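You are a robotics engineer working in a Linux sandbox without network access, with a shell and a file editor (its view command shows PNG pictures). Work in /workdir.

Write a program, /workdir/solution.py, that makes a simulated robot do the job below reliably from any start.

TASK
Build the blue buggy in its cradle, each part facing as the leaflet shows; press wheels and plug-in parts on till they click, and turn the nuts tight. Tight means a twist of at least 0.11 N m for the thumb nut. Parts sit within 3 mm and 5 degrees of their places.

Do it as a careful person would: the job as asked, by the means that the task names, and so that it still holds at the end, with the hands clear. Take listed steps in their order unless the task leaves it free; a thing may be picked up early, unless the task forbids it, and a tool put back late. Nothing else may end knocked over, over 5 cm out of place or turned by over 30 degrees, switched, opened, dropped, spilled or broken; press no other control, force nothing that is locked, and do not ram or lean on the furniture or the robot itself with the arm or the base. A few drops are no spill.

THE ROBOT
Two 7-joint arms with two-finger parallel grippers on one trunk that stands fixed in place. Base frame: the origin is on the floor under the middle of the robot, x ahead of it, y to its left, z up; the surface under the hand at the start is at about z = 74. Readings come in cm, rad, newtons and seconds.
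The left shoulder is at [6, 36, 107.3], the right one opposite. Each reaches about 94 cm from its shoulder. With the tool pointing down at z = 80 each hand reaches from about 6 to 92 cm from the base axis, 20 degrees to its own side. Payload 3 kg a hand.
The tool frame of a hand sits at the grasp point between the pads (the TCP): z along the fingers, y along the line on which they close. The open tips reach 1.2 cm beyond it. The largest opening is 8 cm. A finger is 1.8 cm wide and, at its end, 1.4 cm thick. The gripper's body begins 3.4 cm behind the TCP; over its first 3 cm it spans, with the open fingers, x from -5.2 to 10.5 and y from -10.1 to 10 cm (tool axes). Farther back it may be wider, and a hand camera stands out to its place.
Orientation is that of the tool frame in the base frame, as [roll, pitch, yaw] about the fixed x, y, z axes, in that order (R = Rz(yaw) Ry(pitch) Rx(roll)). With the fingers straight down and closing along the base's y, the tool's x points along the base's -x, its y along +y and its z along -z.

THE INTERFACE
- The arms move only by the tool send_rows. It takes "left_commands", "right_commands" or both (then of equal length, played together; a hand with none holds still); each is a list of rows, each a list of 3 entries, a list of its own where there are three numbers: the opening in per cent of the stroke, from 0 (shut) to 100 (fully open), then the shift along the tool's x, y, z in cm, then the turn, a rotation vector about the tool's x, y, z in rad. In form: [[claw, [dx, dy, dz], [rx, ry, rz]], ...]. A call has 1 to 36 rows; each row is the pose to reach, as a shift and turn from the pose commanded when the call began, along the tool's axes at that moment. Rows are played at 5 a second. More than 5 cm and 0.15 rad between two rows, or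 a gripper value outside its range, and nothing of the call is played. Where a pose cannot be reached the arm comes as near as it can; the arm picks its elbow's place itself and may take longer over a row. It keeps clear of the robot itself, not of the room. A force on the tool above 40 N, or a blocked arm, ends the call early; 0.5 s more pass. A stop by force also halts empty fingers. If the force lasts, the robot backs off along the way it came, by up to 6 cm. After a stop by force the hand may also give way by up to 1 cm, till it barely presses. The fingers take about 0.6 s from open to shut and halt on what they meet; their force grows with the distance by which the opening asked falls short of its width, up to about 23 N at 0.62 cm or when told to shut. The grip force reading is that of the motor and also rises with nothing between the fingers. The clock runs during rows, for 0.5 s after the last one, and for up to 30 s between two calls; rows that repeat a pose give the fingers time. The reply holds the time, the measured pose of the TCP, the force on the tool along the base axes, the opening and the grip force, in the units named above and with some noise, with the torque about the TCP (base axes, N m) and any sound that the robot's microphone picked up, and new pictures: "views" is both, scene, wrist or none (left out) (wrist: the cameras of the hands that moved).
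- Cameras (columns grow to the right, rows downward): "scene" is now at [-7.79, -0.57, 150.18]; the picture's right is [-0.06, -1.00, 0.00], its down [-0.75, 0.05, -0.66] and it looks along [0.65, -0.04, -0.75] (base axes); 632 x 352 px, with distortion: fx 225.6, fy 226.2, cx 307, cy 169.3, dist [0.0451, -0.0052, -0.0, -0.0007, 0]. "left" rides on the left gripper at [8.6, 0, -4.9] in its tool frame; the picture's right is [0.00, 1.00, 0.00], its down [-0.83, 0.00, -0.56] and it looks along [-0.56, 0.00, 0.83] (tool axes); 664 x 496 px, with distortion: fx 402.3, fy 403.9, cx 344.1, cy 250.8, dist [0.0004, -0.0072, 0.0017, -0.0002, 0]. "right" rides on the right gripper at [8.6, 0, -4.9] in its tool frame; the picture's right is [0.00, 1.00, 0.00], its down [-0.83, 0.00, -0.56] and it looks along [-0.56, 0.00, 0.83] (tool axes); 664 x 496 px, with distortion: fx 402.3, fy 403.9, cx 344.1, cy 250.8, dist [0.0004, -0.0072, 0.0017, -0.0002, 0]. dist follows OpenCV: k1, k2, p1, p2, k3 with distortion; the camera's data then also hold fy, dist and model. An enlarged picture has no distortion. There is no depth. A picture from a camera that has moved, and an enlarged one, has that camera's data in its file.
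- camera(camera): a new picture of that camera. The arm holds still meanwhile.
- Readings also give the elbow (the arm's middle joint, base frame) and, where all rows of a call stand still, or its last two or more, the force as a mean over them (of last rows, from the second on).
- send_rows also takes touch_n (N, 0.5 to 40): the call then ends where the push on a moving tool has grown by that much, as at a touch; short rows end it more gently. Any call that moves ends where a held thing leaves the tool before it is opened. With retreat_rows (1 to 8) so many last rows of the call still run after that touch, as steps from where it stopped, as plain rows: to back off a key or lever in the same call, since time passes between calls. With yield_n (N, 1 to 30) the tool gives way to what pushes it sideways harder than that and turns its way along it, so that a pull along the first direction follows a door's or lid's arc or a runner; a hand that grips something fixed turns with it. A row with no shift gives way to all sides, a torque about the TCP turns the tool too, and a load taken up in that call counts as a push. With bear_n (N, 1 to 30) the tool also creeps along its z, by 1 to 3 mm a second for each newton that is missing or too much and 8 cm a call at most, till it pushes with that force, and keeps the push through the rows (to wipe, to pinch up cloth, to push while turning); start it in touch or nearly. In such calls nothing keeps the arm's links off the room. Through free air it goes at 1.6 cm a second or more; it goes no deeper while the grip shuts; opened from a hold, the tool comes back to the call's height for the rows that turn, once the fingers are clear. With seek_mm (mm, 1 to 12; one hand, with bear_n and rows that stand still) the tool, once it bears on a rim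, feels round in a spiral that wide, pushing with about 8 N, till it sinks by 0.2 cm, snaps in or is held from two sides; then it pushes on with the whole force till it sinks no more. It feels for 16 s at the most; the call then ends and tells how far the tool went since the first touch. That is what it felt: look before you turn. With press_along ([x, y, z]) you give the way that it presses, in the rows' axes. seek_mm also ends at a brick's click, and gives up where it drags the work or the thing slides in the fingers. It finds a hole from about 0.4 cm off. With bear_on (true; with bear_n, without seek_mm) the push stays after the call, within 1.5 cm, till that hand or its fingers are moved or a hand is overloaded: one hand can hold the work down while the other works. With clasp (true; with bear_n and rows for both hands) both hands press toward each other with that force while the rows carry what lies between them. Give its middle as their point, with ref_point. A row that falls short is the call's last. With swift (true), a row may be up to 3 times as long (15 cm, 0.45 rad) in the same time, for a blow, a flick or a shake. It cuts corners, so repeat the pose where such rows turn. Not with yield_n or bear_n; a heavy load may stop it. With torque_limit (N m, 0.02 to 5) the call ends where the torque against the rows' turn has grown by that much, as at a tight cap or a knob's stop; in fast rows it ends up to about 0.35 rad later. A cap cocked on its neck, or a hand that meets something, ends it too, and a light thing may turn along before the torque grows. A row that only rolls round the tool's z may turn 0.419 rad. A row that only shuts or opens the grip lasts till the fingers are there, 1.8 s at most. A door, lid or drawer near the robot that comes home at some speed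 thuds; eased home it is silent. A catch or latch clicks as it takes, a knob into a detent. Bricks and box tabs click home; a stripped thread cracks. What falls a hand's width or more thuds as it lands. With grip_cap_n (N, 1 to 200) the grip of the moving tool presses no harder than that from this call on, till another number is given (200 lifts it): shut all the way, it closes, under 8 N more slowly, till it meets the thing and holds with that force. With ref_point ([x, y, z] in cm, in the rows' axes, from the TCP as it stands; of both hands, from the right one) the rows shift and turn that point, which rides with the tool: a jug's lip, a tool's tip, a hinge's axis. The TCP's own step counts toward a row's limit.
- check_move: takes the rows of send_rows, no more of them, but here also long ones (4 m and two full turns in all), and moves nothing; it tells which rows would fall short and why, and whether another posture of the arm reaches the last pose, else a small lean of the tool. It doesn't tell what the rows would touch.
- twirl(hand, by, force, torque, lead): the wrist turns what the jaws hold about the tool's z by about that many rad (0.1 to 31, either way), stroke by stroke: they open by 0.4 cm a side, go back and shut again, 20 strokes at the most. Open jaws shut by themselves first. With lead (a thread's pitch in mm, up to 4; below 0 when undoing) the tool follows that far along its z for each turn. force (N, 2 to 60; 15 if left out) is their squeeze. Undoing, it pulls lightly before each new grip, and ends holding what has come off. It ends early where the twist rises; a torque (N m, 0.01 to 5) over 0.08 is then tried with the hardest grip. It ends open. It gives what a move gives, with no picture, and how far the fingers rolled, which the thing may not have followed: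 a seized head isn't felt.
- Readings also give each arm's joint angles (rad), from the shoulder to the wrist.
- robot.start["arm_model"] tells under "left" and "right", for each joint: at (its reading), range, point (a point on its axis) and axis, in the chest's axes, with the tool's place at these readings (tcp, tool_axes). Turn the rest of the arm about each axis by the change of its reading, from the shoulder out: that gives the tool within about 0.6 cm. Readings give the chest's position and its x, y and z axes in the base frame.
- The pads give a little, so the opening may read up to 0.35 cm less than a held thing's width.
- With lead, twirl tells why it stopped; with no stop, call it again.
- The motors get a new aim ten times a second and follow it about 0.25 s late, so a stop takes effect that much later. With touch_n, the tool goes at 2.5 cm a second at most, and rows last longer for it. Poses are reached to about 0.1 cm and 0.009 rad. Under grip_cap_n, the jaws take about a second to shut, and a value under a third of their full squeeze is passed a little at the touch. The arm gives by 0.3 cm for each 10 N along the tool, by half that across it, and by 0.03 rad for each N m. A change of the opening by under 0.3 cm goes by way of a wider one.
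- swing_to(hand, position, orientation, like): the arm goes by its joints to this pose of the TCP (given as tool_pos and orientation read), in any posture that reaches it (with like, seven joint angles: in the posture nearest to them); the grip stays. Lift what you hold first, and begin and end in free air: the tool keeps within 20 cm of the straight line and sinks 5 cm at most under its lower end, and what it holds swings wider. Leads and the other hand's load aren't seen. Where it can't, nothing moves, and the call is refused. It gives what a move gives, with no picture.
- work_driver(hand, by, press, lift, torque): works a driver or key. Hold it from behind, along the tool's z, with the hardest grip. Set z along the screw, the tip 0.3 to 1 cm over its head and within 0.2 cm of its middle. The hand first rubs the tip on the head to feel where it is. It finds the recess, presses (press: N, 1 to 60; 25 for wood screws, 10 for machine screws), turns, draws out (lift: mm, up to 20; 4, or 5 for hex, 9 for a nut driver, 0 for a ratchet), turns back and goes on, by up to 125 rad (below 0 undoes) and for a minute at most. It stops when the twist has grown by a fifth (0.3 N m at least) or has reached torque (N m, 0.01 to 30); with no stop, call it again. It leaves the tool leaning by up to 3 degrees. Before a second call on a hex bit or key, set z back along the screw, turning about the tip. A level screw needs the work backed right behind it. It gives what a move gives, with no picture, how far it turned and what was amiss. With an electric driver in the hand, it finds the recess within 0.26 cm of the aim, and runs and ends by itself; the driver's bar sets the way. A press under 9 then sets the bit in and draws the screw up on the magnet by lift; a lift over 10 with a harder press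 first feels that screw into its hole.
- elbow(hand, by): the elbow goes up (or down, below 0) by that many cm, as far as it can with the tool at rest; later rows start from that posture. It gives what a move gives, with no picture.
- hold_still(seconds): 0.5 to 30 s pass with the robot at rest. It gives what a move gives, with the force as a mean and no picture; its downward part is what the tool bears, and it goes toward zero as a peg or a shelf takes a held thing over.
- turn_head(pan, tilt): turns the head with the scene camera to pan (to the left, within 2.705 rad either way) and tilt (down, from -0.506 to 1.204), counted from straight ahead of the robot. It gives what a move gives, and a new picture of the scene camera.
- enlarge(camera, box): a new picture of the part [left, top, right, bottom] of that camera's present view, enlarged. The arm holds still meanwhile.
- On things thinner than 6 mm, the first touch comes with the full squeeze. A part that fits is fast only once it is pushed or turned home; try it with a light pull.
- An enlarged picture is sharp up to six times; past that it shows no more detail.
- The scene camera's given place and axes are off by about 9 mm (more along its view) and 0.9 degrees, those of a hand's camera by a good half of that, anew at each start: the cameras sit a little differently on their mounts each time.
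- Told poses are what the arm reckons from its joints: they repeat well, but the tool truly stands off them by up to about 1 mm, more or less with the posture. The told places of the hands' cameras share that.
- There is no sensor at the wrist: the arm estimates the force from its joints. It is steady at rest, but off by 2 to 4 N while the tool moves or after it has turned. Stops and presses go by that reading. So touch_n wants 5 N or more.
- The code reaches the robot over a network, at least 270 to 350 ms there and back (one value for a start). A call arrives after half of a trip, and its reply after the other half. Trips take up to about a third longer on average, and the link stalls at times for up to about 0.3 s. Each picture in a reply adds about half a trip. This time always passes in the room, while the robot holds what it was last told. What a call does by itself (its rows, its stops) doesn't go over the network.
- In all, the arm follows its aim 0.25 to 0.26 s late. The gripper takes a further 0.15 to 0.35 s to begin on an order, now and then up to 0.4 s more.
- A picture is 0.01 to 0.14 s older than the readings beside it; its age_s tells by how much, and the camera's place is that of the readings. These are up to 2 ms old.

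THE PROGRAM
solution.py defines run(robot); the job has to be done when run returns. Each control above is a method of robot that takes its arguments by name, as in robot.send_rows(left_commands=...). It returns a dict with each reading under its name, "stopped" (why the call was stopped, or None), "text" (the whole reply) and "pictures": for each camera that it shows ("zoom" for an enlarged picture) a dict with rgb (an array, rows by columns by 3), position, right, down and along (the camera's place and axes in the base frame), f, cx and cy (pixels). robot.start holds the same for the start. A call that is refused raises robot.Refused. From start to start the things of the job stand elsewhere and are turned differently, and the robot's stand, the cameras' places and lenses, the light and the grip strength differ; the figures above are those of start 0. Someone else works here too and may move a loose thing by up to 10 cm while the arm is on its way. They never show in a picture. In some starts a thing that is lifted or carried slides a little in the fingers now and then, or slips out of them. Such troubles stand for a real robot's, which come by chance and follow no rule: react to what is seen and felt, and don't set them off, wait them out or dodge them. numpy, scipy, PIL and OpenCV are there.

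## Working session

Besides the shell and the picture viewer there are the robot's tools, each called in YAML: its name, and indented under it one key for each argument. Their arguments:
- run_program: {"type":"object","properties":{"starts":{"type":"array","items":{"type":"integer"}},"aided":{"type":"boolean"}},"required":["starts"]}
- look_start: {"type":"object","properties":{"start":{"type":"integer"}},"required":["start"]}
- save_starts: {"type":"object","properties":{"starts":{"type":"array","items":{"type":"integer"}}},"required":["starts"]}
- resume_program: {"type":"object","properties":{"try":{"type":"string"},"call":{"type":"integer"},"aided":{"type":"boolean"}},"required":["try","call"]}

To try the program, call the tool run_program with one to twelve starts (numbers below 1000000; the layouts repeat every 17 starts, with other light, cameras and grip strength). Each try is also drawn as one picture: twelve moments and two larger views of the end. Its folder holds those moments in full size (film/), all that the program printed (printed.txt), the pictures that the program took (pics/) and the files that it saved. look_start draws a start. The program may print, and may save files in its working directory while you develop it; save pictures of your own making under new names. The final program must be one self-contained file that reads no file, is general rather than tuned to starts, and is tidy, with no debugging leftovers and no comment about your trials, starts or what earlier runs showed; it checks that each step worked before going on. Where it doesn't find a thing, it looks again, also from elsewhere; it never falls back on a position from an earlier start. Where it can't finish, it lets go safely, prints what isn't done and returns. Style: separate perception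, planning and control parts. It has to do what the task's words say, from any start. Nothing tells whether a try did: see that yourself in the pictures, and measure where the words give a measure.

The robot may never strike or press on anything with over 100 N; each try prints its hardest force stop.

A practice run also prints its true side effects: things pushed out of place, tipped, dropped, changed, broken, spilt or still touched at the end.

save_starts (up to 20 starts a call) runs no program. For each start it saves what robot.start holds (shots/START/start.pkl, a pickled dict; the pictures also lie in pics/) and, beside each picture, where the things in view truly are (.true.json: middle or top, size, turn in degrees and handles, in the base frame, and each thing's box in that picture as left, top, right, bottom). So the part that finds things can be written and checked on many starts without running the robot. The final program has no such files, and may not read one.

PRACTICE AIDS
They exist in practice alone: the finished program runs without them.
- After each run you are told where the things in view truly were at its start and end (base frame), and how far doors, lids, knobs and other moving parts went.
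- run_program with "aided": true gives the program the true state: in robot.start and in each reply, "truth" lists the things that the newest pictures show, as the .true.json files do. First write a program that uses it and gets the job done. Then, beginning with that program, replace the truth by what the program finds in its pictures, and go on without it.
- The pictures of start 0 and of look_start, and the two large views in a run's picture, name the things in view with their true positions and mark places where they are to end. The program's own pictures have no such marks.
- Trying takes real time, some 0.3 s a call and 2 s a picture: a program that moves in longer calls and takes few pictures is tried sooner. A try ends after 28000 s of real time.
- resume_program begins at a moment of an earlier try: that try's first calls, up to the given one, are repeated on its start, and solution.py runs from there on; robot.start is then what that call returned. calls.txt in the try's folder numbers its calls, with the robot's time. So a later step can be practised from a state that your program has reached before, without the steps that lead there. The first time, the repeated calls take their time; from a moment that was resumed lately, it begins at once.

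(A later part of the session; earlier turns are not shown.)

run_program:
  starts: [26,27,28,29,30,31,33,38,39,40]
  aided: true

```text
start 26: the program ran to its end; ended at 1520 s after 520 calls; force stops 0; side effects: none; picture: runs/021_start26/film.png
truly, at the start (base frame, cm): drive motor middle [51.6, 24.4, 76.9], turned 5.0 degrees; drive motor middle [51.6, -2.3, 76.9], turned 175.0 degrees; buggy battery middle [59.8, 37.1, 77.4], turned -50.0 degrees; deck spacer middle [48.8, 15.6, 77.7], turned 148.0 degrees; deck spacer middle [62.3, 47.0, 74.6], turned -180.0 degrees; deck spacer middle [49.5, 28.0, 77.7], turned 111.0 degrees; deck spacer middle [64.8, 29.0, 77.7], turned -42.0 degrees; upper deck middle [64.8, -9.3, 77.4], turned -26.0 degrees; drive wheel middle [57.0, 48.4, 74.7], turned -83.0 degrees; drive wheel middle [45.4, -13.2, 76.5], turned -148.0 degrees; thumb nut middle [80.2, 35.9, 74.6], turned 131.0 degrees; thumb nut middle [49.2, 33.2, 76.4], turned -145.0 degrees; thumb nut middle [65.9, 44.4, 76.4], turned -109.0 degrees; thumb nut middle [69.0, 8.5, 76.4], turned 34.0 degrees; computer board middle [58.0, -28.0, 75.0], turned 152.0 degrees; driver board middle [44.2, 2.0, 76.9], turned -27.0 degrees
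truly, at the end (base frame, cm): drive motor middle [57.4, 15.2, 79.5], turned 80.0 degrees; drive motor middle [57.2, 7.0, 79.5], turned 98.0 degrees; buggy battery middle [58.0, 11.1, 80.0], turned -91.0 degrees; deck spacer middle [52.3, 14.8, 80.3], turned -36.0 degrees; deck spacer middle [52.2, 7.6, 80.3], turned 157.0 degrees; deck spacer middle [63.9, 14.6, 80.3], turned 138.0 degrees; deck spacer middle [63.8, 7.4, 80.3], turned -57.0 degrees; upper deck middle [58.1, 11.1, 82.2], turned -91.0 degrees; drive wheel middle [55.1, 5.5, 79.5], turned -1.0 degrees; drive wheel middle [55.3, 16.8, 79.5], turned 179.0 degrees; thumb nut middle [52.3, 14.8, 83.2], turned 131.0 degrees; thumb nut middle [63.9, 14.6, 83.2], turned 176.0 degrees; thumb nut middle [63.8, 7.4, 83.2], turned 171.0 degrees; thumb nut middle [52.2, 7.6, 83.2], turned 36.0 degrees; computer board middle [59.1, 11.1, 84.1], turned -91.0 degrees; driver board middle [58.7, 11.1, 85.7], turned -91.0 degrees
The buggy is built.

start 27: the program ran to its end; ended at 751 s after 346 calls; force stops 0; side effects: none; picture: runs/021_start27/film.png
truly, at the start (base frame, cm): drive motor middle [46.6, 24.4, 76.9], turned 5.0 degrees; drive motor middle [46.6, -2.3, 76.9], turned 175.0 degrees; buggy battery middle [58.1, 49.5, 75.2], turned 115.0 degrees; deck spacer middle [36.4, 19.4, 75.9], turned -168.0 degrees; deck spacer middle [36.0, 30.9, 74.6], turned 95.0 degrees; deck spacer middle [46.1, 37.4, 77.7], turned -14.0 degrees; deck spacer middle [56.4, 32.1, 77.7], turned -161.0 degrees; upper deck middle [64.8, -10.7, 77.4], turned 177.0 degrees; drive wheel middle [61.3, 25.1, 76.5], turned 94.0 degrees; drive wheel middle [36.8, 4.3, 75.5], turned 162.0 degrees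; thumb nut middle [65.6, 15.6, 76.4], turned 48.0 degrees; thumb nut middle [48.6, 42.2, 76.4], turned 113.0 degrees; thumb nut middle [64.4, 48.6, 74.6], turned -111.0 degrees; thumb nut middle [39.7, 38.9, 76.4], turned -152.0 degrees; computer board middle [66.3, 6.2, 76.8], turned 104.0 degrees; driver board middle [59.4, -26.3, 75.1], turned -49.0 degrees
truly, at the end (base frame, cm): drive motor middle [52.3, 15.2, 79.5], turned 7.0 degrees; drive motor middle [52.3, 6.9, 79.5], turned 177.0 degrees; buggy battery middle [49.3, 32.4, 77.3], turned 120.0 degrees; deck spacer middle [36.4, 19.4, 75.9], turned -168.0 degrees; deck spacer middle [36.0, 30.9, 74.6], turned 95.0 degrees; deck spacer middle [46.1, 37.4, 77.7], turned -14.0 degrees; deck spacer middle [56.4, 32.1, 77.7], turned -161.0 degrees; upper deck middle [64.8, -10.7, 77.4], turned 177.0 degrees; drive wheel middle [61.3, 25.1, 76.5], turned 94.0 degrees; drive wheel middle [36.8, 4.3, 75.5], turned 162.0 degrees; thumb nut middle [65.6, 15.6, 76.4], turned 48.0 degrees; thumb nut middle [48.6, 42.2, 76.4], turned 113.0 degrees; thumb nut middle [64.4, 48.6, 74.6], turned -111.0 degrees; thumb nut middle [39.7, 38.9, 76.4], turned -152.0 degrees; computer board middle [66.3, 6.2, 76.8], turned 104.0 degrees; driver board middle [59.4, -26.3, 75.1], turned -49.0 degrees
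Stopped: the battery does not lie as it did.
Not fitted: 1 x battery, 4 x spacer, 1 x deck, 4 x nut, 2 x wheel, 1 x computer, 1 x driver, 1 x sensor, 2 x strip.

start 28: the program ran to its end; ended at 3259 s after 1283 calls; force stops 7, the hardest at 55 N; side effects: none; picture: runs/021_start28/film.png
truly, at the start (base frame, cm): drive motor middle [36.6, 14.4, 76.9], turned 5.0 degrees; drive motor middle [36.6, -12.3, 76.9], turned 175.0 degrees; buggy battery middle [57.2, 31.5, 77.4], turned 38.0 degrees; deck spacer middle [63.1, 39.2, 75.9], turned 174.0 degrees; deck spacer middle [57.6, -4.5, 77.7], turned -136.0 degrees; deck spacer middle [57.3, 11.6, 77.7], turned 3.0 degrees; deck spacer middle [54.0, 19.1, 77.7], turned 127.0 degrees; upper deck middle [50.0, -14.0, 77.4], turned -90.0 degrees; drive wheel middle [30.1, 4.3, 76.5], turned 84.0 degrees; drive wheel middle [27.0, -16.7, 75.6], turned 43.0 degrees; thumb nut middle [29.3, 25.1, 76.4], turned -79.0 degrees; thumb nut middle [48.3, 29.2, 76.4], turned -168.0 degrees; thumb nut middle [63.7, 33.3, 74.6], turned -156.0 degrees; thumb nut middle [54.9, 39.9, 74.6], turned -7.0 degrees; computer board middle [36.1, -36.6, 75.0], turned 7.0 degrees; driver board middle [32.0, -3.5, 76.9], turned 179.0 degrees
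truly, at the end (base frame, cm): drive motor middle [46.8, -6.2, 79.6], turned -66.0 degrees; drive motor middle [50.7, -13.2, 77.5], turned 114.0 degrees; deck spacer middle [42.6, -9.2, 80.2], turned -96.0 degrees; deck spacer middle [52.8, -3.6, 80.4], turned -21.0 degrees; deck spacer middle [46.0, -15.3, 78.3], turned -171.0 degrees; upper deck middle [49.6, -9.9, 81.2], turned -61.0 degrees; drive wheel middle [32.9, 11.5, 76.5], turned 90.0 degrees; drive wheel middle [27.4, -16.4, 74.7], turned 44.0 degrees; thumb nut middle [46.9, -17.2, 76.4], turned 171.0 degrees; thumb nut middle [43.0, -10.0, 83.4], turned -143.0 degrees; thumb nut middle [53.1, -4.3, 83.2], turned 173.0 degrees; thumb nut middle [56.5, -10.4, 81.4], turned -82.0 degrees; computer board middle [36.1, -36.6, 75.0], turned 7.0 degrees; driver board middle [32.4, 7.4, 77.1], turned -91.0 degrees; range finder middle [53.6, -25.5, 77.2], turned -47.0 degrees; light bar middle [45.9, 40.2, 74.8], turned 91.0 degrees
Stopped: no nut is in sight.
Not fitted: 2 x nut, 2 x wheel, 1 x computer, 1 x driver, 1 x sensor, 2 x strip.

start 29: the program ran to its end; ended at 2980 s after 1326 calls; force stops 0; side effects: none; picture: runs/021_start29/film.png
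truly, at the start (base frame, cm): drive motor middle [46.6, 9.4, 76.9], turned 5.0 degrees; drive motor middle [46.6, -17.4, 76.9], turned 175.0 degrees; buggy battery middle [70.4, 35.0, 75.6], turned -165.0 degrees; deck spacer middle [38.6, 23.3, 77.7], turned -162.0 degrees; deck spacer middle [36.0, 8.1, 75.9], turned 147.0 degrees; deck spacer middle [38.6, 13.8, 77.7], turned -76.0 degrees; deck spacer middle [64.6, -9.2, 77.7], turned 18.0 degrees; upper deck middle [60.0, -19.0, 77.4], turned -90.0 degrees; drive wheel middle [46.4, 34.3, 74.7], turned -40.0 degrees; drive wheel middle [65.6, -39.9, 75.4], turned -108.0 degrees; thumb nut middle [51.7, 27.7, 76.4], turned -65.0 degrees; thumb nut middle [59.2, 33.7, 74.6], turned -64.0 degrees; thumb nut middle [40.5, -1.6, 76.4], turned -15.0 degrees; thumb nut middle [66.0, -5.8, 76.4], turned 100.0 degrees; computer board middle [40.7, -39.4, 76.3], turned -42.0 degrees; driver board middle [60.1, -28.7, 76.9], turned -70.0 degrees
truly, at the end (base frame, cm): drive motor middle [46.3, 13.7, 78.0], turned -177.0 degrees; deck spacer middle [41.2, 13.0, 78.2], turned 163.0 degrees; deck spacer middle [52.7, 13.5, 79.6], turned -56.0 degrees; upper deck middle [46.9, 9.7, 80.8], turned -87.0 degrees; drive wheel middle [46.4, 34.3, 74.7], turned -40.0 degrees; drive wheel middle [66.2, -40.2, 75.3], turned -117.0 degrees; thumb nut middle [41.3, 5.7, 81.1], turned -110.0 degrees; thumb nut middle [52.4, 13.5, 82.5], turned -33.0 degrees; thumb nut middle [39.3, 13.2, 76.4], turned 121.0 degrees; thumb nut middle [40.9, 12.9, 81.3], turned -168.0 degrees; computer board middle [41.8, -40.0, 75.9], turned -56.0 degrees; driver board middle [61.3, -28.6, 76.9], turned -70.0 degrees; range finder middle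 [70.3, -30.1, 77.2], turned -47.0 degrees; light bar middle [40.3, 3.3, 76.6], turned -104.0 degrees; light bar middle [65.0, 17.5, 76.6], turned 168.0 degrees
Stopped: the nut does not lie as it did.
Not fitted: 2 x nut, 2 x wheel, 1 x computer, 1 x driver, 1 x sensor, 2 x strip.

start 30: the program ran to its end; ended at 3521 s after 1573 calls; force stops 0; side effects: none; picture: runs/021_start30/film.png
truly, at the start (base frame, cm): drive motor middle [36.6, 4.4, 76.9], turned 5.0 degrees; drive motor middle [36.6, -22.3, 76.9], turned 175.0 degrees; buggy battery middle [36.5, 27.8, 76.8], turned 1.0 degrees; deck spacer middle [54.5, 22.8, 77.7], turned 77.0 degrees; deck spacer middle [39.7, 9.6, 77.7], turned 162.0 degrees; deck spacer middle [39.4, 16.0, 77.7], turned 12.0 degrees; deck spacer middle [54.0, -13.5, 77.7], turned 167.0 degrees; upper deck middle [42.5, -33.8, 77.4], turned 149.0 degrees; drive wheel middle [59.8, 23.5, 76.5], turned 87.0 degrees; drive wheel middle [28.2, -35.6, 76.5], turned -2.0 degrees; thumb nut middle [45.6, 28.2, 74.6], turned 64.0 degrees; thumb nut middle [26.1, 18.9, 74.6], turned -95.0 degrees; thumb nut middle [26.2, 5.8, 74.6], turned 160.0 degrees; thumb nut middle [26.1, -5.7, 74.6], turned -92.0 degrees; computer board middle [42.0, -47.2, 75.0], turned -90.0 degrees; driver board middle [60.1, -36.9, 76.9], turned -128.0 degrees
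truly, at the end (base frame, cm): drive motor middle [45.5, -10.4, 79.7], turned 38.0 degrees; deck spacer middle [52.0, -10.2, 80.7], turned 153.0 degrees; deck spacer middle [40.5, -9.5, 80.4], turned 75.0 degrees; upper deck middle [46.4, -6.4, 82.6], turned -93.0 degrees; drive wheel middle [60.4, 23.5, 76.5], turned 87.0 degrees; drive wheel middle [28.7, -35.6, 76.5], turned -2.0 degrees; thumb nut middle [52.3, -3.1, 83.8], turned -3.0 degrees; thumb nut middle [32.7, 7.9, 76.4], turned -112.0 degrees; thumb nut middle [51.9, -10.3, 83.6], turned 152.0 degrees; thumb nut middle [40.7, -2.5, 83.8], turned 106.0 degrees; computer board middle [42.0, -47.2, 75.0], turned -90.0 degrees; driver board middle [62.9, -36.2, 75.3], turned -161.0 degrees; range finder middle [50.8, -48.1, 74.8], turned -173.0 degrees; light bar middle [50.2, 4.9, 76.6], turned -87.0 degrees; light bar middle [45.3, 14.2, 76.6], turned 78.0 degrees
Stopped: the nut does not lie as it did.
Not fitted: 2 x nut, 2 x wheel, 1 x computer, 1 x driver, 1 x sensor, 2 x strip.

start 31: the program ran to its end; ended at 1146 s after 409 calls; force stops 0; side effects: none; picture: runs/021_start31/film.png
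truly, at the start (base frame, cm): drive motor middle [36.6, 19.4, 76.9], turned 5.0 degrees; drive motor middle [36.6, -7.3, 76.9], turned 175.0 degrees; buggy battery middle [29.8, 5.9, 77.4], turned 1.0 degrees; deck spacer middle [44.8, 14.3, 77.7], turned -97.0 degrees; deck spacer middle [52.7, -2.2, 77.7], turned -81.0 degrees; deck spacer middle [50.4, 28.6, 77.7], turned 21.0 degrees; deck spacer middle [27.3, 33.5, 75.9], turned 92.0 degrees; upper deck middle [50.0, -9.0, 77.4], turned -90.0 degrees; drive wheel middle [49.7, 43.4, 74.7], turned 159.0 degrees; drive wheel middle [26.9, -22.3, 75.6], turned 116.0 degrees; thumb nut middle [54.4, 11.2, 76.4], turned 128.0 degrees; thumb nut middle [33.1, 14.4, 76.4], turned 126.0 degrees; thumb nut middle [34.1, 29.7, 76.4], turned 28.0 degrees; thumb nut middle [35.4, 39.9, 76.4], turned 48.0 degrees; computer board middle [58.6, -23.7, 76.8], turned -135.0 degrees; driver board middle [42.1, -30.6, 75.3], turned 168.0 degrees
truly, at the end (base frame, cm): drive motor middle [42.3, 10.2, 79.5], turned 80.0 degrees; deck spacer middle [48.8, 9.6, 80.3], turned -133.0 degrees; deck spacer middle [37.2, 9.8, 80.3], turned 8.0 degrees; upper deck middle [43.0, 6.1, 82.2], turned -91.0 degrees; drive wheel middle [40.3, 11.7, 79.5], turned -1.0 degrees; drive wheel middle [40.1, 0.6, 79.5], turned 179.0 degrees; thumb nut middle [48.8, 9.6, 83.2], turned -166.0 degrees; thumb nut middle [48.7, 2.4, 83.2], turned 50.0 degrees; thumb nut middle [37.1, 2.6, 83.2], turned 11.0 degrees; thumb nut middle [37.2, 9.8, 83.2], turned -65.0 degrees; computer board middle [44.0, 6.1, 84.1], turned -91.0 degrees; driver board middle [43.6, 6.1, 85.7], turned -91.0 degrees; range finder middle [37.0, 6.2, 84.0], turned -91.0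 degrees; light bar middle [42.9, 1.9, 83.4], turned 89.0 degrees; light bar middle [43.0, 10.3, 83.4], turned -91.0 degrees
The buggy is built.

start 33: the program ran to its end; ended at 850 s after 305 calls; force stops 0; side effects: rv wheel1 on the floor; picture: runs/021_start33/film.png
truly, at the start (base frame, cm): drive motor middle [41.6, 19.4, 76.9], turned 5.0 degrees; drive motor middle [41.6, -7.3, 76.9], turned 175.0 degrees; buggy battery middle [34.2, 5.5, 77.4], turned -49.0 degrees; deck spacer middle [34.1, 28.9, 77.7], turned 140.0 degrees; deck spacer middle [45.7, 33.9, 77.7], turned -90.0 degrees; deck spacer middle [31.2, 36.8, 74.6], turned -134.0 degrees; deck spacer middle [32.0, 20.4, 75.9], turned -10.0 degrees; upper deck middle [55.0, -9.0, 77.4], turned -90.0 degrees; drive wheel middle [36.8, 44.1, 74.7], turned 40.0 degrees; drive wheel middle [31.5, -16.2, 75.5], turned -66.0 degrees; thumb nut middle [69.1, 36.5, 74.6], turned -19.0 degrees; thumb nut middle [55.7, 15.5, 76.4], turned 52.0 degrees; thumb nut middle [69.5, 41.3, 74.6], turned 126.0 degrees; thumb nut middle [61.9, 43.6, 74.6], turned -41.0 degrees; computer board middle [51.5, -29.3, 75.9], turned -83.0 degrees; driver board middle [59.1, 9.0, 76.9], turned -177.0 degrees
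truly, at the end (base frame, cm): drive motor middle [40.0, -7.5, 77.6], turned -87.0 degrees; drive motor middle [40.9, 0.5, 79.4], turned 93.0 degrees; buggy battery middle [39.8, -3.5, 79.1], turned 83.0 degrees; deck spacer middle [46.0, -0.7, 79.9], turned -172.0 degrees; deck spacer middle [33.7, -6.4, 78.8], turned 105.0 degrees; deck spacer middle [45.1, -7.7, 78.3], turned -120.0 degrees; deck spacer middle [34.4, 0.6, 80.3], turned 162.0 degrees; upper deck middle [39.9, -3.9, 81.2], turned 83.0 degrees; drive wheel middle [36.8, 44.1, 74.7], turned 40.0 degrees; thumb nut middle [34.5, -0.1, 83.1], turned 93.0 degrees; thumb nut middle [53.1, 14.8, 76.4], turned 53.0 degrees; thumb nut middle [33.7, -7.0, 81.6], turned -120.0 degrees; thumb nut middle [46.0, -1.3, 82.8], turned -45.0 degrees; computer board middle [50.9, -30.1, 75.9], turned -82.0 degrees; driver board middle [56.7, 8.4, 76.9], turned -176.0 degrees; range finder middle [66.6, -22.8, 75.4], turned 75.0 degrees
Stopped: a nut does not get tight.
Not fitted: 2 x nut, 2 x wheel, 1 x computer, 1 x driver, 1 x sensor, 2 x strip.

start 38: the program ran to its end; ended at 2495 s after 1172 calls; force stops 0; side effects: rv driver on the floor; picture: runs/021_start38/film.png
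truly, at the start (base frame, cm): drive motor middle [36.6, 14.4, 76.9], turned 5.0 degrees; drive motor middle [36.6, -12.4, 76.9], turned 175.0 degrees; buggy battery middle [65.5, 32.6, 75.6], turned 99.0 degrees; deck spacer middle [44.2, 19.3, 77.7], turned 180.0 degrees; deck spacer middle [56.9, 9.1, 77.7], turned 113.0 degrees; deck spacer middle [51.9, 1.0, 77.7], turned 10.0 degrees; deck spacer middle [39.4, 38.1, 75.9], turned 117.0 degrees; upper deck middle [50.0, -14.0, 77.4], turned -90.0 degrees; drive wheel middle [52.0, 41.4, 74.7], turned -126.0 degrees; drive wheel middle [28.1, -27.7, 76.5], turned 159.0 degrees; thumb nut middle [28.7, 33.8, 76.4], turned -4.0 degrees; thumb nut middle [51.1, 32.7, 76.4], turned 48.0 degrees; thumb nut middle [28.3, 30.2, 76.4], turned -18.0 degrees; thumb nut middle [60.9, 39.5, 74.6], turned 161.0 degrees; computer board middle [48.4, -33.9, 76.5], turned 29.0 degrees; driver board middle [31.5, -5.9, 76.9], turned 70.0 degrees
truly, at the end (base frame, cm): drive motor middle [39.8, -9.0, 78.0], turned 86.0 degrees; drive motor middle [31.5, -8.5, 78.0], turned -93.0 degrees; buggy battery middle [35.6, -9.3, 78.7], turned -4.0 degrees; deck spacer middle [31.7, -14.9, 79.6], turned 58.0 degrees; deck spacer middle [38.9, -15.3, 79.6], turned -22.0 degrees; upper deck middle [35.6, -9.1, 80.8], turned 177.0 degrees; drive wheel middle [52.0, 41.4, 74.7], turned -126.0 degrees; drive wheel middle [28.1, -27.7, 76.5], turned 160.0 degrees; thumb nut middle [28.7, 33.8, 76.4], turned -4.0 degrees; thumb nut middle [32.4, -3.0, 81.5], turned -35.0 degrees; thumb nut middle [32.8, 18.0, 76.4], turned 102.0 degrees; thumb nut middle [31.7, -14.5, 82.5], turned -1.0 degrees; computer board middle [48.4, -34.0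, 76.5], turned 30.0 degrees; driver board middle [25.0, 7.2, 1.3], turned 166.0 degrees; range finder middle [36.6, -36.9, 75.4], turned -71.0 degrees; light bar middle [47.8, 13.4, 76.6], turned 104.0 degrees
Stopped: the buggy is not where it was.
Not fitted: 3 x nut, 2 x wheel, 1 x computer, 1 x driver, 1 x sensor, 2 x strip.

start 39: the program ran to its end; ended at 1760 s after 550 calls; force stops 0; side effects: none; picture: runs/021_start39/film.png
truly, at the start (base frame, cm): drive motor middle [36.6, 19.4, 76.9], turned 5.0 degrees; drive motor middle [36.6, -7.3, 76.9], turned 175.0 degrees; buggy battery middle [47.2, 17.6, 77.4], turned 25.0 degrees; deck spacer middle [31.6, 6.0, 77.7], turned 165.0 degrees; deck spacer middle [48.6, 25.7, 77.7], turned 148.0 degrees; deck spacer middle [50.4, 38.7, 77.7], turned 82.0 degrees; deck spacer middle [56.8, 13.6, 77.7], turned 6.0 degrees; upper deck middle [51.2, -7.4, 77.4], turned 94.0 degrees; drive wheel middle [33.2, 42.2, 75.3], turned -179.0 degrees; drive wheel middle [29.2, -23.7, 76.5], turned -174.0 degrees; thumb nut middle [29.3, 29.6, 76.4], turned -1.0 degrees; thumb nut middle [41.1, 34.4, 76.4], turned 160.0 degrees; thumb nut middle [47.1, 46.8, 74.6], turned 148.0 degrees; thumb nut middle [26.4, 11.7, 74.6], turned 157.0 degrees; computer board middle [42.6, -23.2, 76.8], turned 10.0 degrees; driver board middle [56.3, 7.5, 76.9], turned 130.0 degrees
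truly, at the end (base frame, cm): upper deck middle [43.0, 6.0, 82.2], turned -89.0 degrees; drive wheel middle [40.2, 0.3, 79.5], turned 0.0 degrees; drive wheel middle [40.2, 11.5, 79.5], turned 180.0 degrees; thumb nut middle [37.2, 9.5, 83.2], turned -17.0 degrees; thumb nut middle [37.3, 2.3, 83.2], turned 124.0 degrees; thumb nut middle [48.8, 9.6, 83.2], turned 68.0 degrees; thumb nut middle [48.8, 2.4, 83.2], turned 174.0 degrees; computer board middle [44.0, 6.0, 84.1], turned -89.0 degrees; driver board middle [43.6, 6.0, 85.6], turned -89.0 degrees; range finder middle [37.0, 5.9, 84.0], turned -89.0 degrees; light bar middle [42.9, 10.2, 83.4], turned 91.0 degrees; light bar middle [43.0, 1.8, 83.4], turned 91.0 degrees
The buggy is built.

start 40: the program ran to its end; ended at 810 s after 283 calls; force stops 0; side effects: rv nut1 is still touched; picture: runs/021_start40/film.png
truly, at the start (base frame, cm): drive motor middle [41.6, 19.4, 76.9], turned 5.0 degrees; drive motor middle [41.6, -7.3, 76.9], turned 175.0 degrees; buggy battery middle [55.0, 18.5, 77.4], turned -90.0 degrees; deck spacer middle [59.9, 8.1, 77.7], turned 111.0 degrees; deck spacer middle [32.0, 6.5, 75.9], turned 127.0 degrees; deck spacer middle [47.1, 42.0, 75.9], turned 124.0 degrees; deck spacer middle [34.1, 29.9, 77.7], turned 153.0 degrees; upper deck middle [55.0, -9.0, 77.4], turned -90.0 degrees; drive wheel middle [54.2, 41.6, 75.4], turned 25.0 degrees; drive wheel middle [40.5, -15.0, 76.5], turned -90.0 degrees; thumb nut middle [51.4, 25.2, 76.4], turned 167.0 degrees; thumb nut middle [70.5, 31.4, 74.6], turned -32.0 degrees; thumb nut middle [33.8, 35.5, 76.4], turned 156.0 degrees; thumb nut middle [33.4, 23.9, 76.4], turned 167.0 degrees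; computer board middle [55.8, -29.9, 76.0], turned 44.0 degrees; driver board middle [33.7, -10.8, 76.9], turned -11.0 degrees
truly, at the end (base frame, cm): deck spacer middle [53.7, 2.3, 80.3], turned 164.0 degrees; deck spacer middle [42.3, 9.9, 80.3], turned 61.0 degrees; deck spacer middle [42.1, 2.6, 80.3], turned 33.0 degrees; upper deck middle [48.0, 6.1, 82.2], turned -92.0 degrees; drive wheel middle [54.2, 41.7, 75.4], turned 25.0 degrees; drive wheel middle [40.5, -15.0, 76.5], turned -90.0 degrees; thumb nut middle [53.9, 9.5, 83.2], turned 108.0 degrees; thumb nut middle [70.6, 31.4, 82.3], turned -32.0 degrees; thumb nut middle [53.7, 2.3, 83.2], turned 102.0 degrees; thumb nut middle [42.1, 2.7, 83.2], turned 121.0 degrees; computer board middle [55.8, -30.0, 76.0], turned 45.0 degrees; driver board middle [33.7, -10.8, 76.9], turned -11.0 degrees; range finder middle [47.3, -19.3, 77.2], turned -29.0 degrees; light bar middle [38.7, 9.1, 76.6], turned -173.0 degrees; light bar middle [36.5, 42.7, 74.8], turned 117.0 degrees; buggy leaflet middle [80.8, 5.5, 87.3], turned -82.0 degrees
Stopped: the left arm has no free way.
Stopped: the left arm has no free way.
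Not fitted: 1 x nut, 2 x wheel, 1 x computer, 1 x driver, 1 x sensor, 2 x strip.
```

```bash
cd /workdir; sort -k2 -n /tmp/mem.txt | tail -1; for s in 28 29 30 33 38; do echo == $s; awk '/PLAN nut/{p=1} p' runs/021_start$s/log.txt | awk '{print} /TROUBLE/{n++} n==2{exit}' | cut -c1-170 | tail -24; done
```

```text
03:13 2580 8.98
== 28
310 856s forgot strip [40.9 29.4 76.5] [0 0 -101] q0.76
310 856s forgot nut [29.2 25.1 76.3] [0 0 -106] q0.80 err[-4.32 -2.04 -0.07]
310 856s found strip [45.2 31. 76.6] [0 0 77] q0.96
310 856s found nut [33.4 27. 76.4] [0 0 -30] q0.99 err[-0.11 -0.07 -0.05]
310 856s stock: missing [] chassis [42.95 1.11 78.43]
314 874s examine nut [38.4 3.5 83.2] [0 0 176] q0.39 err[-6.36 -8.61 -0.65] 2 moved 1.82 0.01
328 895s forgot wheel [30. 4.3 76.5] [0 0 49] q0.97 err[-3.57 -2.01 -0.05]
328 895s forgot wheel [27.1 -16.7 75.4] [-27 -10 70] q0.83 err[-0.31 -0.33 0.71]
328 895s forgot driver [32.1 -3.5 76.8] [0 0 -91] q0.81 err[-3.23 -1.91 -0.11]
328 895s forgot sensor [51.2 -26.9 77.2] [0 0 45] q0.89
328 895s found wheel [33.6 6.3 76.4] [0 0 -74] q1.09 err[-0.04 -0.03 -0.06]
328 895s found sensor [53.7 -25.6 77.2] [0 0 43] q1.01
328 895s found nut [26.4 -18.1 75.1] [138 3 153] q0.69 err[-21.9 -16.99 -8.53]
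328 895s stock: missing ['wheel', 'driver'] chassis [42.95 1.11 78.43]
332 920s examine nut [25.7 -17.3 75. ] [120 -11 129] q0.44 err[-22.57 -16.2 -8.61] 2 moved 1.04 0.36
349 950s found nut [48.4 -1. 83.5] [-4 -4 75] q0.72 err[0.13 0.07 -0.13]
349 950s stock: missing ['wheel', 'driver'] chassis [42.95 1.11 78.43]
353 972s examine nut [48.4 -1.1 83.5] [1 3 -147] q0.70 err[0.09 0. -0.07] 2 moved 0.10 0.06
353 972s PLAN nut [48.4 -1.1 83.5] [1 3 -147] q0.70 | r lean3 w2.0 c1.3 | r lean0 w2.0 c0.3 [-5.8 -3.6] 1s
356 976s confirm True nut [48.4 -1.2 83.6] [1 3 -147] q0.70 err[0.05 -0.06 -0.04] [-0.04 -0.07 0.02] [0.2 0.2 0. ] q [0.94 0.96]
358 982s gap 1.89 42.0
361 986s held [-0.01 0.03 0.1 ] [0.5 17.1 -0. ] q [0.54 0.92] err [0.14 0.08 -0.08]
361 986s buggy 0.24 [-0.05 0.09 0.1 ] [0. 0.1 -1.8]
361 986s TROUBLE the buggy is not where it was
== 29
264 667s buggy 0.86 [-0.07 0.13 0.09] [-0.1 -0.1 -2.1]
264 667s seated nut [0.05 -0.03 0.05] [0.3 -0. 0. ] q0.97
264 667s PLAN nut [66. -5.8 76.2] [0 0 -169] q0.96 | l lean0 w2.0 c0.6 | l lean0 w2.0 c0.1 [-5.8 3.6] 1s
268 675s confirm True nut [65.8 -5.8 76.3] [0 0 -169] q0.96 err[-0.17 -0.04 -0.14] [-0.2 -0.07 0.01] [-0. 0. 0.] q [0.97 0.98]
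270 680s gap 1.82 35.5
274 687s held [-0.03 -0.04 -0.14] [-0. -0.4 0. ] q [0.91 0.97] err [0.1 -0.17 -0.12]
274 687s buggy 0.76 [-0.07 0.13 0.07] [-0.1 -0.1 -1.9]
276 690s held [0.01 -0.01 -0.03] [0. -0.2 0. ] q [0.93 0.95] err [0.06 -0.16 -0.1 ]
276 690s buggy 0.71 [-0.02 0.1 0.04] [-0.1 -0.1 -2. ]
277 694s push True [0.04 -0.04 0.5 ] [0. -0.2 -0.1] dF [4.2 -0.3 -0.6]
279 695s buggy 0.72 [0.01 0.1 0.02] [-0.1 -0.1 -2. ]
291 782s twirl the jaws are shut, and hold nothing F [0.1, 0.4, -1.7] 0.0
292 784s twirl the jaws are shut, and hold nothing F [-0.4, -0.2, -1.5] 0.0
293 786s twirl the jaws are shut, and hold nothing F [0.1, -0.3, -1.9] 0.0
295 789s buggy 0.15 [0.01 0.1 0.02] [-0.1 -0.1 -2. ]
295 789s seated nut [0.04 0. 0. ] [0. -0.4 0.1] q0.46
303 832s twirl the jaws are shut, and hold nothing F [1.0, 0.1, -0.1] 0.0
304 834s twirl the jaws are shut, and hold nothing F [0.3, -0.1, -0.5] 0.0
305 836s twirl the jaws are shut, and hold nothing F [0.5, 0.5, -0.4] 0.0
307 839s buggy 0.15 [0.01 0.1 0.02] [-0.1 -0.1 -2. ]
307 839s seated nut [0.38 0.02 -0.02] [-0.3 -0. 0.2] q0.48
312 848s buggy 0.18 [0.01 0.1 0.02] [-0.1 -0.1 -2. ]
312 848s seated nut [0.12 -0.17 -0.14] [0.6 -0.3 -0. ] q0.10
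312 848s TROUBLE the nut does not sit in its place
== 30
224 588s push True [0.25 0.16 0.34] [0. 0.2 -0.4] dF [-5.6 -3.3 1.6]
226 590s buggy 0.78 [0.05 0.16 0.14] [0. -0. -2.]
237 699s twirl the twist at the wrist rose to the torque asked for F [-2.6, -0.5, 0.1] 3.211
247 714s TWIST [[0.08, -0.03, 0.15, 0.07], [0.07, -0.04, -0.07, 0.01]]
250 719s buggy 0.81 [0.09 0.13 0.1 ] [0.1 -0.1 -2.1]
250 719s seated nut [-0.07 -0.02 0.07] [0.5 0.1 -0. ] q0.98
250 719s PLAN nut [26. -10.9 74.5] [0 0 39] q1.00 | l lean0 w2.0 c1.0 | l lean0 w2.0 c0.3 [-5.8 3.6] 1s
255 729s confirm True nut [26.1 -10.9 74.5] [0 0 39] q1.00 err[-0.02 -0.07 -0.09] [0.08 0.06 0.01] [0. -0. 0.] q [0.88 0.91]
257 734s gap 1.9 27.2
260 738s held [0. -0.14 -0.06] [-0.1 -0.2 0. ] q [0.97 0.99] err [0.07 -0.22 -0. ]
260 738s buggy 0.72 [0.01 0.03 0.12] [0. -0.1 -2. ]
262 741s held [-0.01 0.11 -0.05] [0.1 -0. 0. ] q [1. 1.01] err [0.05 -0.2 0.06]
262 741s buggy 0.67 [0.04 0.02 0.08] [0. -0. -2.]
263 745s send_rows stopped in row 12 (left hand): TOUCH F [-0.4, 0.3, 1.6]
263 745s push True [-0.02 0.01 0.51] [-0.1 0.4 0. ] dF [0.7 1.9 0.9]
265 746s buggy 0.69 [0.03 0.05 0.07] [0.1 -0. -2. ]
277 830s twirl the jaws are shut, and hold nothing F [0.6, 1.0, 1.4] 0.0
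278 832s twirl the jaws are shut, and hold nothing F [0.7, 1.1, 1.4] 0.0
279 835s twirl the jaws are shut, and hold nothing F [0.6, 0.6, 1.2] 0.0
281 837s buggy 0.21 [0.03 0.05 0.07] [0.1 -0. -2. ]
281 837s seated nut [0.19 -0.09 0. ] [0.7 0.3 0.1] q0.07
286 848s buggy 0.21 [0.03 0.05 0.07] [0.1 -0. -2. ]
286 848s seated nut [-0.01 0.05 -0.03] [0.4 0.2 0. ] q0.02
286 848s TROUBLE the nut does not sit in its place
== 33
254 636s held [-0. 0.02 -0.1 ] [0.1 -0.4 0. ] q [0.99 1.02] err [0.07 -0.04 -0.07]
254 636s buggy 0.79 [-0.1 0.1 0.12] [-0. -0. -1.9]
256 639s held [0.04 -0.06 0. ] [0. -0.2 -0. ] q [1. 1.01] err [0.02 -0.04 -0.06]
256 639s buggy 0.77 [-0.11 0.08 0.11] [-0. 0. -2.]
257 643s push True [0.08 -0.04 0.45] [0.1 -0.2 -0.5] dF [2.9 -5.3 2.1]
259 645s buggy 0.76 [-0.09 0.1 0.08] [0. 0.1 -2.1]
271 727s twirl the jaws are shut, and hold nothing F [-0.3, 1.7, 1.5] 0.0
272 729s twirl the jaws are shut, and hold nothing F [-0.2, 1.6, 1.7] 0.0
273 732s twirl the jaws are shut, and hold nothing F [-0.5, 1.6, 1.6] 0.0
275 734s buggy 0.17 [-0.09 0.1 0.08] [0. 0.1 -2.1]
275 734s seated nut [0.02 -0.08 0.06] [0.1 -0.1 -0. ] q0.46
284 786s twirl the jaws are shut, and hold nothing F [0.4, 3.2, 0.4] 0.0
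285 788s twirl the jaws are shut, and hold nothing F [0.2, 2.9, 0.3] 0.0
286 791s twirl the jaws are shut, and hold nothing F [0.3, 2.8, 0.3] 0.0
288 793s buggy 0.12 [-0.09 0.1 0.08] [0. 0.1 -2.1]
288 793s seated nut [-0.12 -0.07 0.45] [1. -0.1 0. ] q0.45
293 804s buggy 0.16 [-0.09 0.1 0.08] [0. 0.1 -2.1]
293 804s seated nut [-0.02 0.01 -0.08] [0. 0.1 0. ] q0.45
300 839s twirl the jaws are shut, and hold nothing F [0.1, 0.9, 2.9] 0.0
301 842s twirl the jaws are shut, and hold nothing F [0.1, 0.9, 3.2] 0.0
302 844s twirl the jaws are shut, and hold nothing F [0.1, 1.0, 3.3] 0.0
304 847s buggy 0.10 [-0.09 0.1 0.08] [0. 0.1 -2.1]
304 847s seated nut [0.09 -0.09 0.09] [0.6 -0.2 -0. ] q0.45
305 850s END real 1456s cpu 72s
== 38
217 546s buggy 0.15 [-0.03 0.25 0.1 ] [0. 0. -1.9]
217 546s seated nut [0.12 0.09 -0.08] [-0.4 0. 0. ] q0.01
222 556s buggy 0.17 [-0.03 0.25 0.1 ] [0. 0. -1.9]
222 556s seated nut [-0.03 0.04 -0.04] [0.6 -1. 0. ] q-0.02
222 556s TROUBLE the nut does not sit in its place
228 571s stock: missing [] chassis [42.9 1.27 78.38]
232 582s examine nut [35. -2.5 82.6] [94 5 -10] q0.24 err[0.19 1.54 1.09] 2 moved 2.08 1.63
246 604s forgot driver [31.4 -5.9 76.8] [0 0 160] q0.94 err[0.9 -0.21 -0.07]
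246 604s found driver [30.4 -5.7 76.8] [0 0 170] q0.84 err[-0.08 0.01 -0.12]
246 604s stock: missing ['nut'] chassis [42.9 1.27 78.38]
262 634s stock: missing ['nut'] chassis [42.9 1.27 78.38]
277 660s found nut [27.1 -18.9 74.5] [0 0 151] q0.71 err[-8.88 -3.41 -8.02]
277 660s stock: missing [] chassis [42.9 1.27 78.38]
277 660s PLAN nut [28.2 30.2 76.3] [0 0 -119] q0.94 | l lean34 w2.0 c1.6 | l lean34 w2.0 c1.0 SPOT 13s
280 684s confirm True nut [28.2 30.3 76.3] [0 0 -119] q0.94 err[-0.11 0.08 -0.14] [0.01 0.04 0.01] [-0. -0. 0.] q [0.98 1.06]
282 689s gap 1.77 41.1
286 694s held [0.18 -0. -0.16] [-0.1 0.5 -0. ] q [0.88 0.95] err [-0.15 0.08 0. ]
295 711s examine nut [32.7 17.9 76.3] [0 0 -27] q1.02 err[-0.08 -0.07 -0.09] 2 moved 0.14 0.01
295 711s PLAN nut [32.7 17.9 76.3] [0 0 -27] q1.02 | r lean0 w2.0 c0.6 | r lean0 w2.0 c0.1 [5.8 3.6] 1s
298 719s confirm True nut [32.7 18. 76.3] [0 0 -27] q1.02 err[-0.07 0.03 -0.08] [0.01 0.09 0.01] [0. -0. -0.] q [0.94 0.93]
300 724s gap 1.77 41.3
303 727s held [0.04 0.06 0.01] [0.2 -0.2 0. ] q [0.93 0.95] err [-0.06 0.09 0.02]
303 727s buggy 0.14 [-0.03 0.25 0.1 ] [0. 0. -1.9]
303 727s TROUBLE the buggy is not where it was
```

```bash
cd /workdir && cat dev/rec.py; python dev/rec.py 21 29 277 291; python dev/rec.py 21 33 258 271; grep -h TWIST runs/021*/log.txt; for s in 26 28 29 30 31 33 38 39 40; do echo $s $(grep -E "PLAN nut|twirl" runs/021_start$s/log.txt | head -10 | sed -E 's/.*\| ([lr]) lean[0-9]+ w2.0 c[0-9.]+ (.*) [0-9]+s/\1\2/; s/.*twirl the (twist|jaws).*/\1/'); done
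```

```text
import pickle,cv2,glob,numpy as np
def rec(run,start=None):
    d=glob.glob('/workdir/runs/%03d_start%s'%(run,'*' if start is None else start))[0]
    out=[]; f=open(d+'/rec.pkl','rb')
    while True:
        try: e=pickle.load(f)
        except Exception: break
        if isinstance(e[2],dict): out.append(e)
    return out
def pic(e):
    p=list(e[2]['pictures'].values())[-1]; return dict(p,rgb=cv2.imdecode(p['rgb'],1))
def show(R,a,b):
    for i in range(a,min(b+1,len(R))):
        n,kw,r=R[i][:3]; h=kw.get('hand') or kw.get('camera') or ('left' if 'left_commands' in kw else 'right')
        rows=kw.get(h+'_commands'); o={k:v for k,v in kw.items() if not k.endswith('commands') and k not in('hand','like','position','orientation','camera')}
        if 'clock' in r: print(i,'%.1f'%r['clock'],n[:5],h[0],(len(rows),round(rows[-1][0]),np.round(rows[-1][1],2).tolist(),np.round(rows[-1][2],2).tolist()) if rows else '',o or '','P',r[h+'_tool_pos'],r[h+'_orientation'],'F',r[h+'_force'],'T',r[h+'_wrist_torque'][2],'g',r[h+'_finger_gap'],r[h+'_grasp_force'],(r['stopped'] or '')[:60])
if __name__=='__main__':
    import sys; a=list(map(int,sys.argv[1:])); show(rec(a[0],a[1]),a[2],a[3])
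277 693.8 send_ l (12, 0, [-0.11, 0.02, 1.35], [0.0, 0.0, 0.0]) {'touch_n': 7} P [47.32, -0.11, 84.34] [3.14, -0.006, 2.316] F [2.1, -1.5, 1.5] T 0.06 g 1.8 36.5 
278 695.2 send_ l (1, 36, [0.0, 0.0, 0.0], [0.0, 0.0, 0.0])  P [47.31, -0.03, 84.21] [3.14, -0.005, 2.325] F [0.2, 0.5, -0.9] T 0.01 g 2.88 0.1 
280 698.0 send_ l (2, 34, [-0.08, -0.1, -0.24], [0.0, -0.0, -0.0])  P [47.3, -0.15, 84.44] [-3.14, 0.0, 2.325] F [2.1, -0.6, 0.5] T 0.13 g 2.69 0.1 
281 705.2 send_ l (22, 0, [0.0, 0.0, 0.0], [0.0, 0.0, 3.4]) {'grip_cap_n': 9} P [47.3, -0.18, 84.47] [3.14, 0.0, -1.08] F [1.6, 2.6, -1.4] T 0.21 g 1.9 9.9 
282 713.7 send_ l (29, 0, [0.0, 0.0, 0.0], [0.0, 0.0, 0.32]) {'grip_cap_n': 9} P [47.39, -0.3, 84.47] [3.138, -0.002, -1.412] F [3.2, -1.6, -0.8] T 0.27 g 1.85 6.4 
283 722.6 send_ l (30, 0, [0.0, 0.0, 0.0], [0.0, 0.0, 0.03]) {'grip_cap_n': 9} P [47.39, -0.29, 84.47] [3.141, -0.004, -1.436] F [2.7, -0.1, -0.5] T 0.08 g 1.85 6.0 
284 731.9 send_ l (30, 0, [0.0, 0.0, 0.0], [0.0, 0.0, 0.02]) {'grip_cap_n': 9} P [47.28, -0.08, 84.55] [-3.141, 0.0, -1.459] F [-1.7, 3.2, 0.8] T 0.16 g 0.0 0.7 
285 741.8 send_ l (30, 0, [0.0, 0.0, 0.0], [-0.0, -0.0, -0.01]) {'grip_cap_n': 9} P [47.32, -0.16, 84.37] [3.14, 0.003, -1.452] F [0.6, 3.8, -1.3] T 0.14 g 0.0 0.1 
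286 750.6 send_ l (30, 0, [0.0, 0.0, 0.0], [0.0, 0.0, 0.01]) {'grip_cap_n': 9} P [47.31, -0.13, 84.37] [3.136, 0.005, -1.457] F [2.5, 1.8, -1.7] T 0.0 g 0.0 0.1 
287 759.8 send_ l (30, 0, [0.0, 0.0, 0.0], [-0.0, -0.0, -0.01]) {'grip_cap_n': 9} P [47.32, -0.18, 84.4] [3.14, 0.0, -1.452] F [-0.1, 1.8, -2.1] T 0.2 g 0.0 0.0 
288 768.9 send_ l (30, 0, [0.0, 0.0, 0.0], [-0.0, -0.0, -0.01]) {'grip_cap_n': 9} P [47.33, -0.14, 84.35] [3.14, -0.002, -1.442] F [0.0, 3.1, -3.5] T 0.05 g 0.0 0.0 
289 775.5 send_ l (18, 0, [0.0, 0.0, 0.0], [-0.0, -0.0, -4.83]) {'grip_cap_n': 9} P [47.22, -0.23, 84.42] [3.136, -0.003, -2.894] F [-0.9, -1.7, 1.8] T -0.09 g 0.0 27.9 
290 778.0 send_ l (6, 34, [0.0, 0.0, 0.0], [0.0, 0.0, 1.68]) {'grip_cap_n': 200} P [47.26, -0.15, 84.4] [-3.141, 0.002, 1.708] F [0.6, 1.1, -1.4] T 0.12 g 2.69 0.1 
291 781.5 twirl l  {'by': 10, 'lead': 0.8, 'torque': 0.17} P [47.27, -0.21, 84.41] [-3.14, 0.0, 1.714] F [0.1, 0.4, -1.7] T 0.08 g 0.0 7.0 the jaws are shut, and hold nothing
258 644.9 send_ l (1, 36, [0.0, 0.0, 0.0], [0.0, 0.0, 0.0])  P [42.14, 2.65, 84.42] [3.135, -0.01, 2.316] F [-0.1, 0.6, 1.9] T 0.06 g 2.87 0.1 
260 647.5 send_ l (2, 34, [0.05, -0.03, -0.08], [0.01, -0.01, -0.0])  P [41.99, 2.75, 84.38] [-3.138, 0.004, 2.316] F [0.9, 0.9, 1.1] T 0.0 g 2.67 0.0 
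261 654.1 send_ l (22, 0, [0.0, 0.0, 0.0], [0.0, 0.0, 3.42]) {'grip_cap_n': 9} P [42.07, 2.75, 84.34] [-3.141, -0.002, -1.113] F [5.5, 0.5, 2.2] T -0.24 g 1.82 11.3 
262 662.2 send_ l (29, 0, [0.0, 0.0, 0.0], [0.0, 0.0, 0.25]) {'grip_cap_n': 9} P [41.97, 2.69, 84.34] [-3.14, -0.002, -1.356] F [0.4, 1.0, 1.9] T -0.21 g 1.85 7.2 
263 670.0 send_ l (30, 0, [0.0, 0.0, 0.0], [0.0, 0.0, 0.05]) {'grip_cap_n': 9} P [41.89, 2.78, 84.36] [3.14, -0.007, -1.407] F [-3.2, -1.4, 1.2] T -0.12 g 1.83 10.2 
264 678.2 send_ l (30, 0, [0.0, 0.0, 0.0], [-0.0, -0.0, -0.02]) {'grip_cap_n': 9} P [41.88, 2.73, 84.34] [-3.14, -0.004, -1.388] F [-1.0, 1.6, 2.1] T -0.12 g 1.83 8.3 
265 686.9 send_ l (30, 0, [0.0, 0.0, 0.0], [-0.0, -0.0, -0.0]) {'grip_cap_n': 9} P [41.96, 2.76, 84.41] [3.141, 0.002, -1.377] F [1.1, 1.3, 1.2] T -0.17 g 1.85 8.2 
266 696.1 send_ l (30, 0, [0.0, 0.0, 0.0], [0.0, 0.0, 0.01]) {'grip_cap_n': 9} P [41.98, 2.75, 84.37] [3.14, -0.002, -1.395] F [1.7, 2.9, 0.9] T -0.23 g 0.0 19.6 
267 705.1 send_ l (30, 0, [0.0, 0.0, 0.0], [-0.0, -0.0, -0.01]) {'grip_cap_n': 9} P [41.98, 2.8, 84.39] [-3.138, -0.005, -1.382] F [1.0, 0.6, 0.6] T -0.21 g 0.0 0.0 
268 714.1 send_ l (30, 0, [0.0, 0.0, 0.0], [0.0, 0.0, 0.01]) {'grip_cap_n': 9} P [42.01, 2.71, 84.39] [-3.135, 0.0, -1.391] F [0.8, 0.3, 1.0] T -0.29 g 0.0 0.1 
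269 720.7 send_ l (18, 0, [0.0, 0.0, 0.0], [-0.0, -0.0, -4.83]) {'grip_cap_n': 9} P [42.0, 2.76, 84.39] [-3.136, -0.002, -2.838] F [-0.4, -2.2, 0.3] T -0.12 g 0.0 0.0 
270 723.2 send_ l (6, 34, [0.0, 0.0, 0.0], [0.0, 0.0, 1.78]) {'grip_cap_n': 200} P [42.03, 2.74, 84.37] [-3.14, 0.004, 1.663] F [-0.7, 1.9, 1.5] T -0.14 g 2.7 0.0 
271 727.0 twirl l  {'by': 10, 'lead': 0.8, 'torque': 0.17} P [42.02, 2.75, 84.36] [-3.14, 0.004, 1.671] F [-0.3, 1.7, 1.5] T -0.18 g 0.0 0.0 the jaws are shut, and hold nothing
209 554s TWIST [[-0.02, -0.03, 0.09, 0.08], [0.07, -0.06, -0.14, -0.08]]
247 714s TWIST [[0.08, -0.03, 0.15, 0.07], [0.07, -0.04, -0.07, 0.01]]
205 484s TWIST [[0.07, 0.2, 0.16, 0.06], [-0.02, -0.15, -0.23, -0.21]]
243 618s TWIST [[-0.03, 0.03, 0.02, -0.04], [-0.12, -0.31, -0.28, -0.27]]
227 811s TWIST [[0.18, 0.17, 0.3, 0.31], [0.13, 0.09, 0.14, 0.01]]
268 958s TWIST [[0.19, 0.13, 0.16, 0.17], [0.16, 0.17, 0.11, 0.1]]
307 1167s TWIST [[0.11, 0.23, 0.17, 0.23], [0.12, 0.04, -0.02, -0.04]]
407 1452s TWIST [[0.3, 0.37, 0.32, 0.38], [0.33, 0.2, 0.19, 0.21]]
26 l[5.8 -3.6] twist l[5.8 3.6] twist lSPOT l[-5.8 3.6] twist rSPOT r[-5.8 -3.6] twist
28 l[5.8 3.6] twist l[5.8 -3.6] twist l[-5.8 3.6] jaws jaws jaws r[-5.8 -3.6] l[-5.8 -3.6]
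29 l[-5.8 -3.6] l[5.8 3.6] twist l[-5.8 -3.6] twist l[-5.8 3.6] jaws jaws jaws jaws
30 l[5.8 3.6] r[5.8 -3.6] 198 505s twirl None F [5.3, -0.7, -2.6] 10.001 twist r[5.8 3.6] twist l[-5.8 3.6] jaws jaws jaws
31 r[5.8 -3.6] twist l[5.8 3.6] twist r[-5.8 -3.6] twist l[-5.8 3.6] twist
33 l[5.8 3.6] twist l[5.8 -3.6] twist l[-5.8 -3.6] jaws jaws jaws jaws jaws
38 l[5.8 -3.6] twist l[-5.8 -3.6] jaws jaws jaws lSPOT r[5.8 3.6] r[-5.8 -3.6] r[-5.8 -3.6]
39 l[5.8 3.6] 202 495s twirl None F [1.3, 0.2, 1.7] 10.001 203 540s twirl None F [1.4, -1.4, 0.7] 10.001 204 593s twirl None F [0.3, -0.7, 0.4] 10.001 215 696s twirl None F [0.9, -2.0, 1.3] 10.001 216 759s twirl None F [1.3, -1.5, 1.9] 10.001 twist r[5.8 -3.6] twist r[-5.8 -3.6]
40 l[5.8 3.6] twist r[-5.8 -3.6] twist r[5.8 -3.6] twist lSPOT
```

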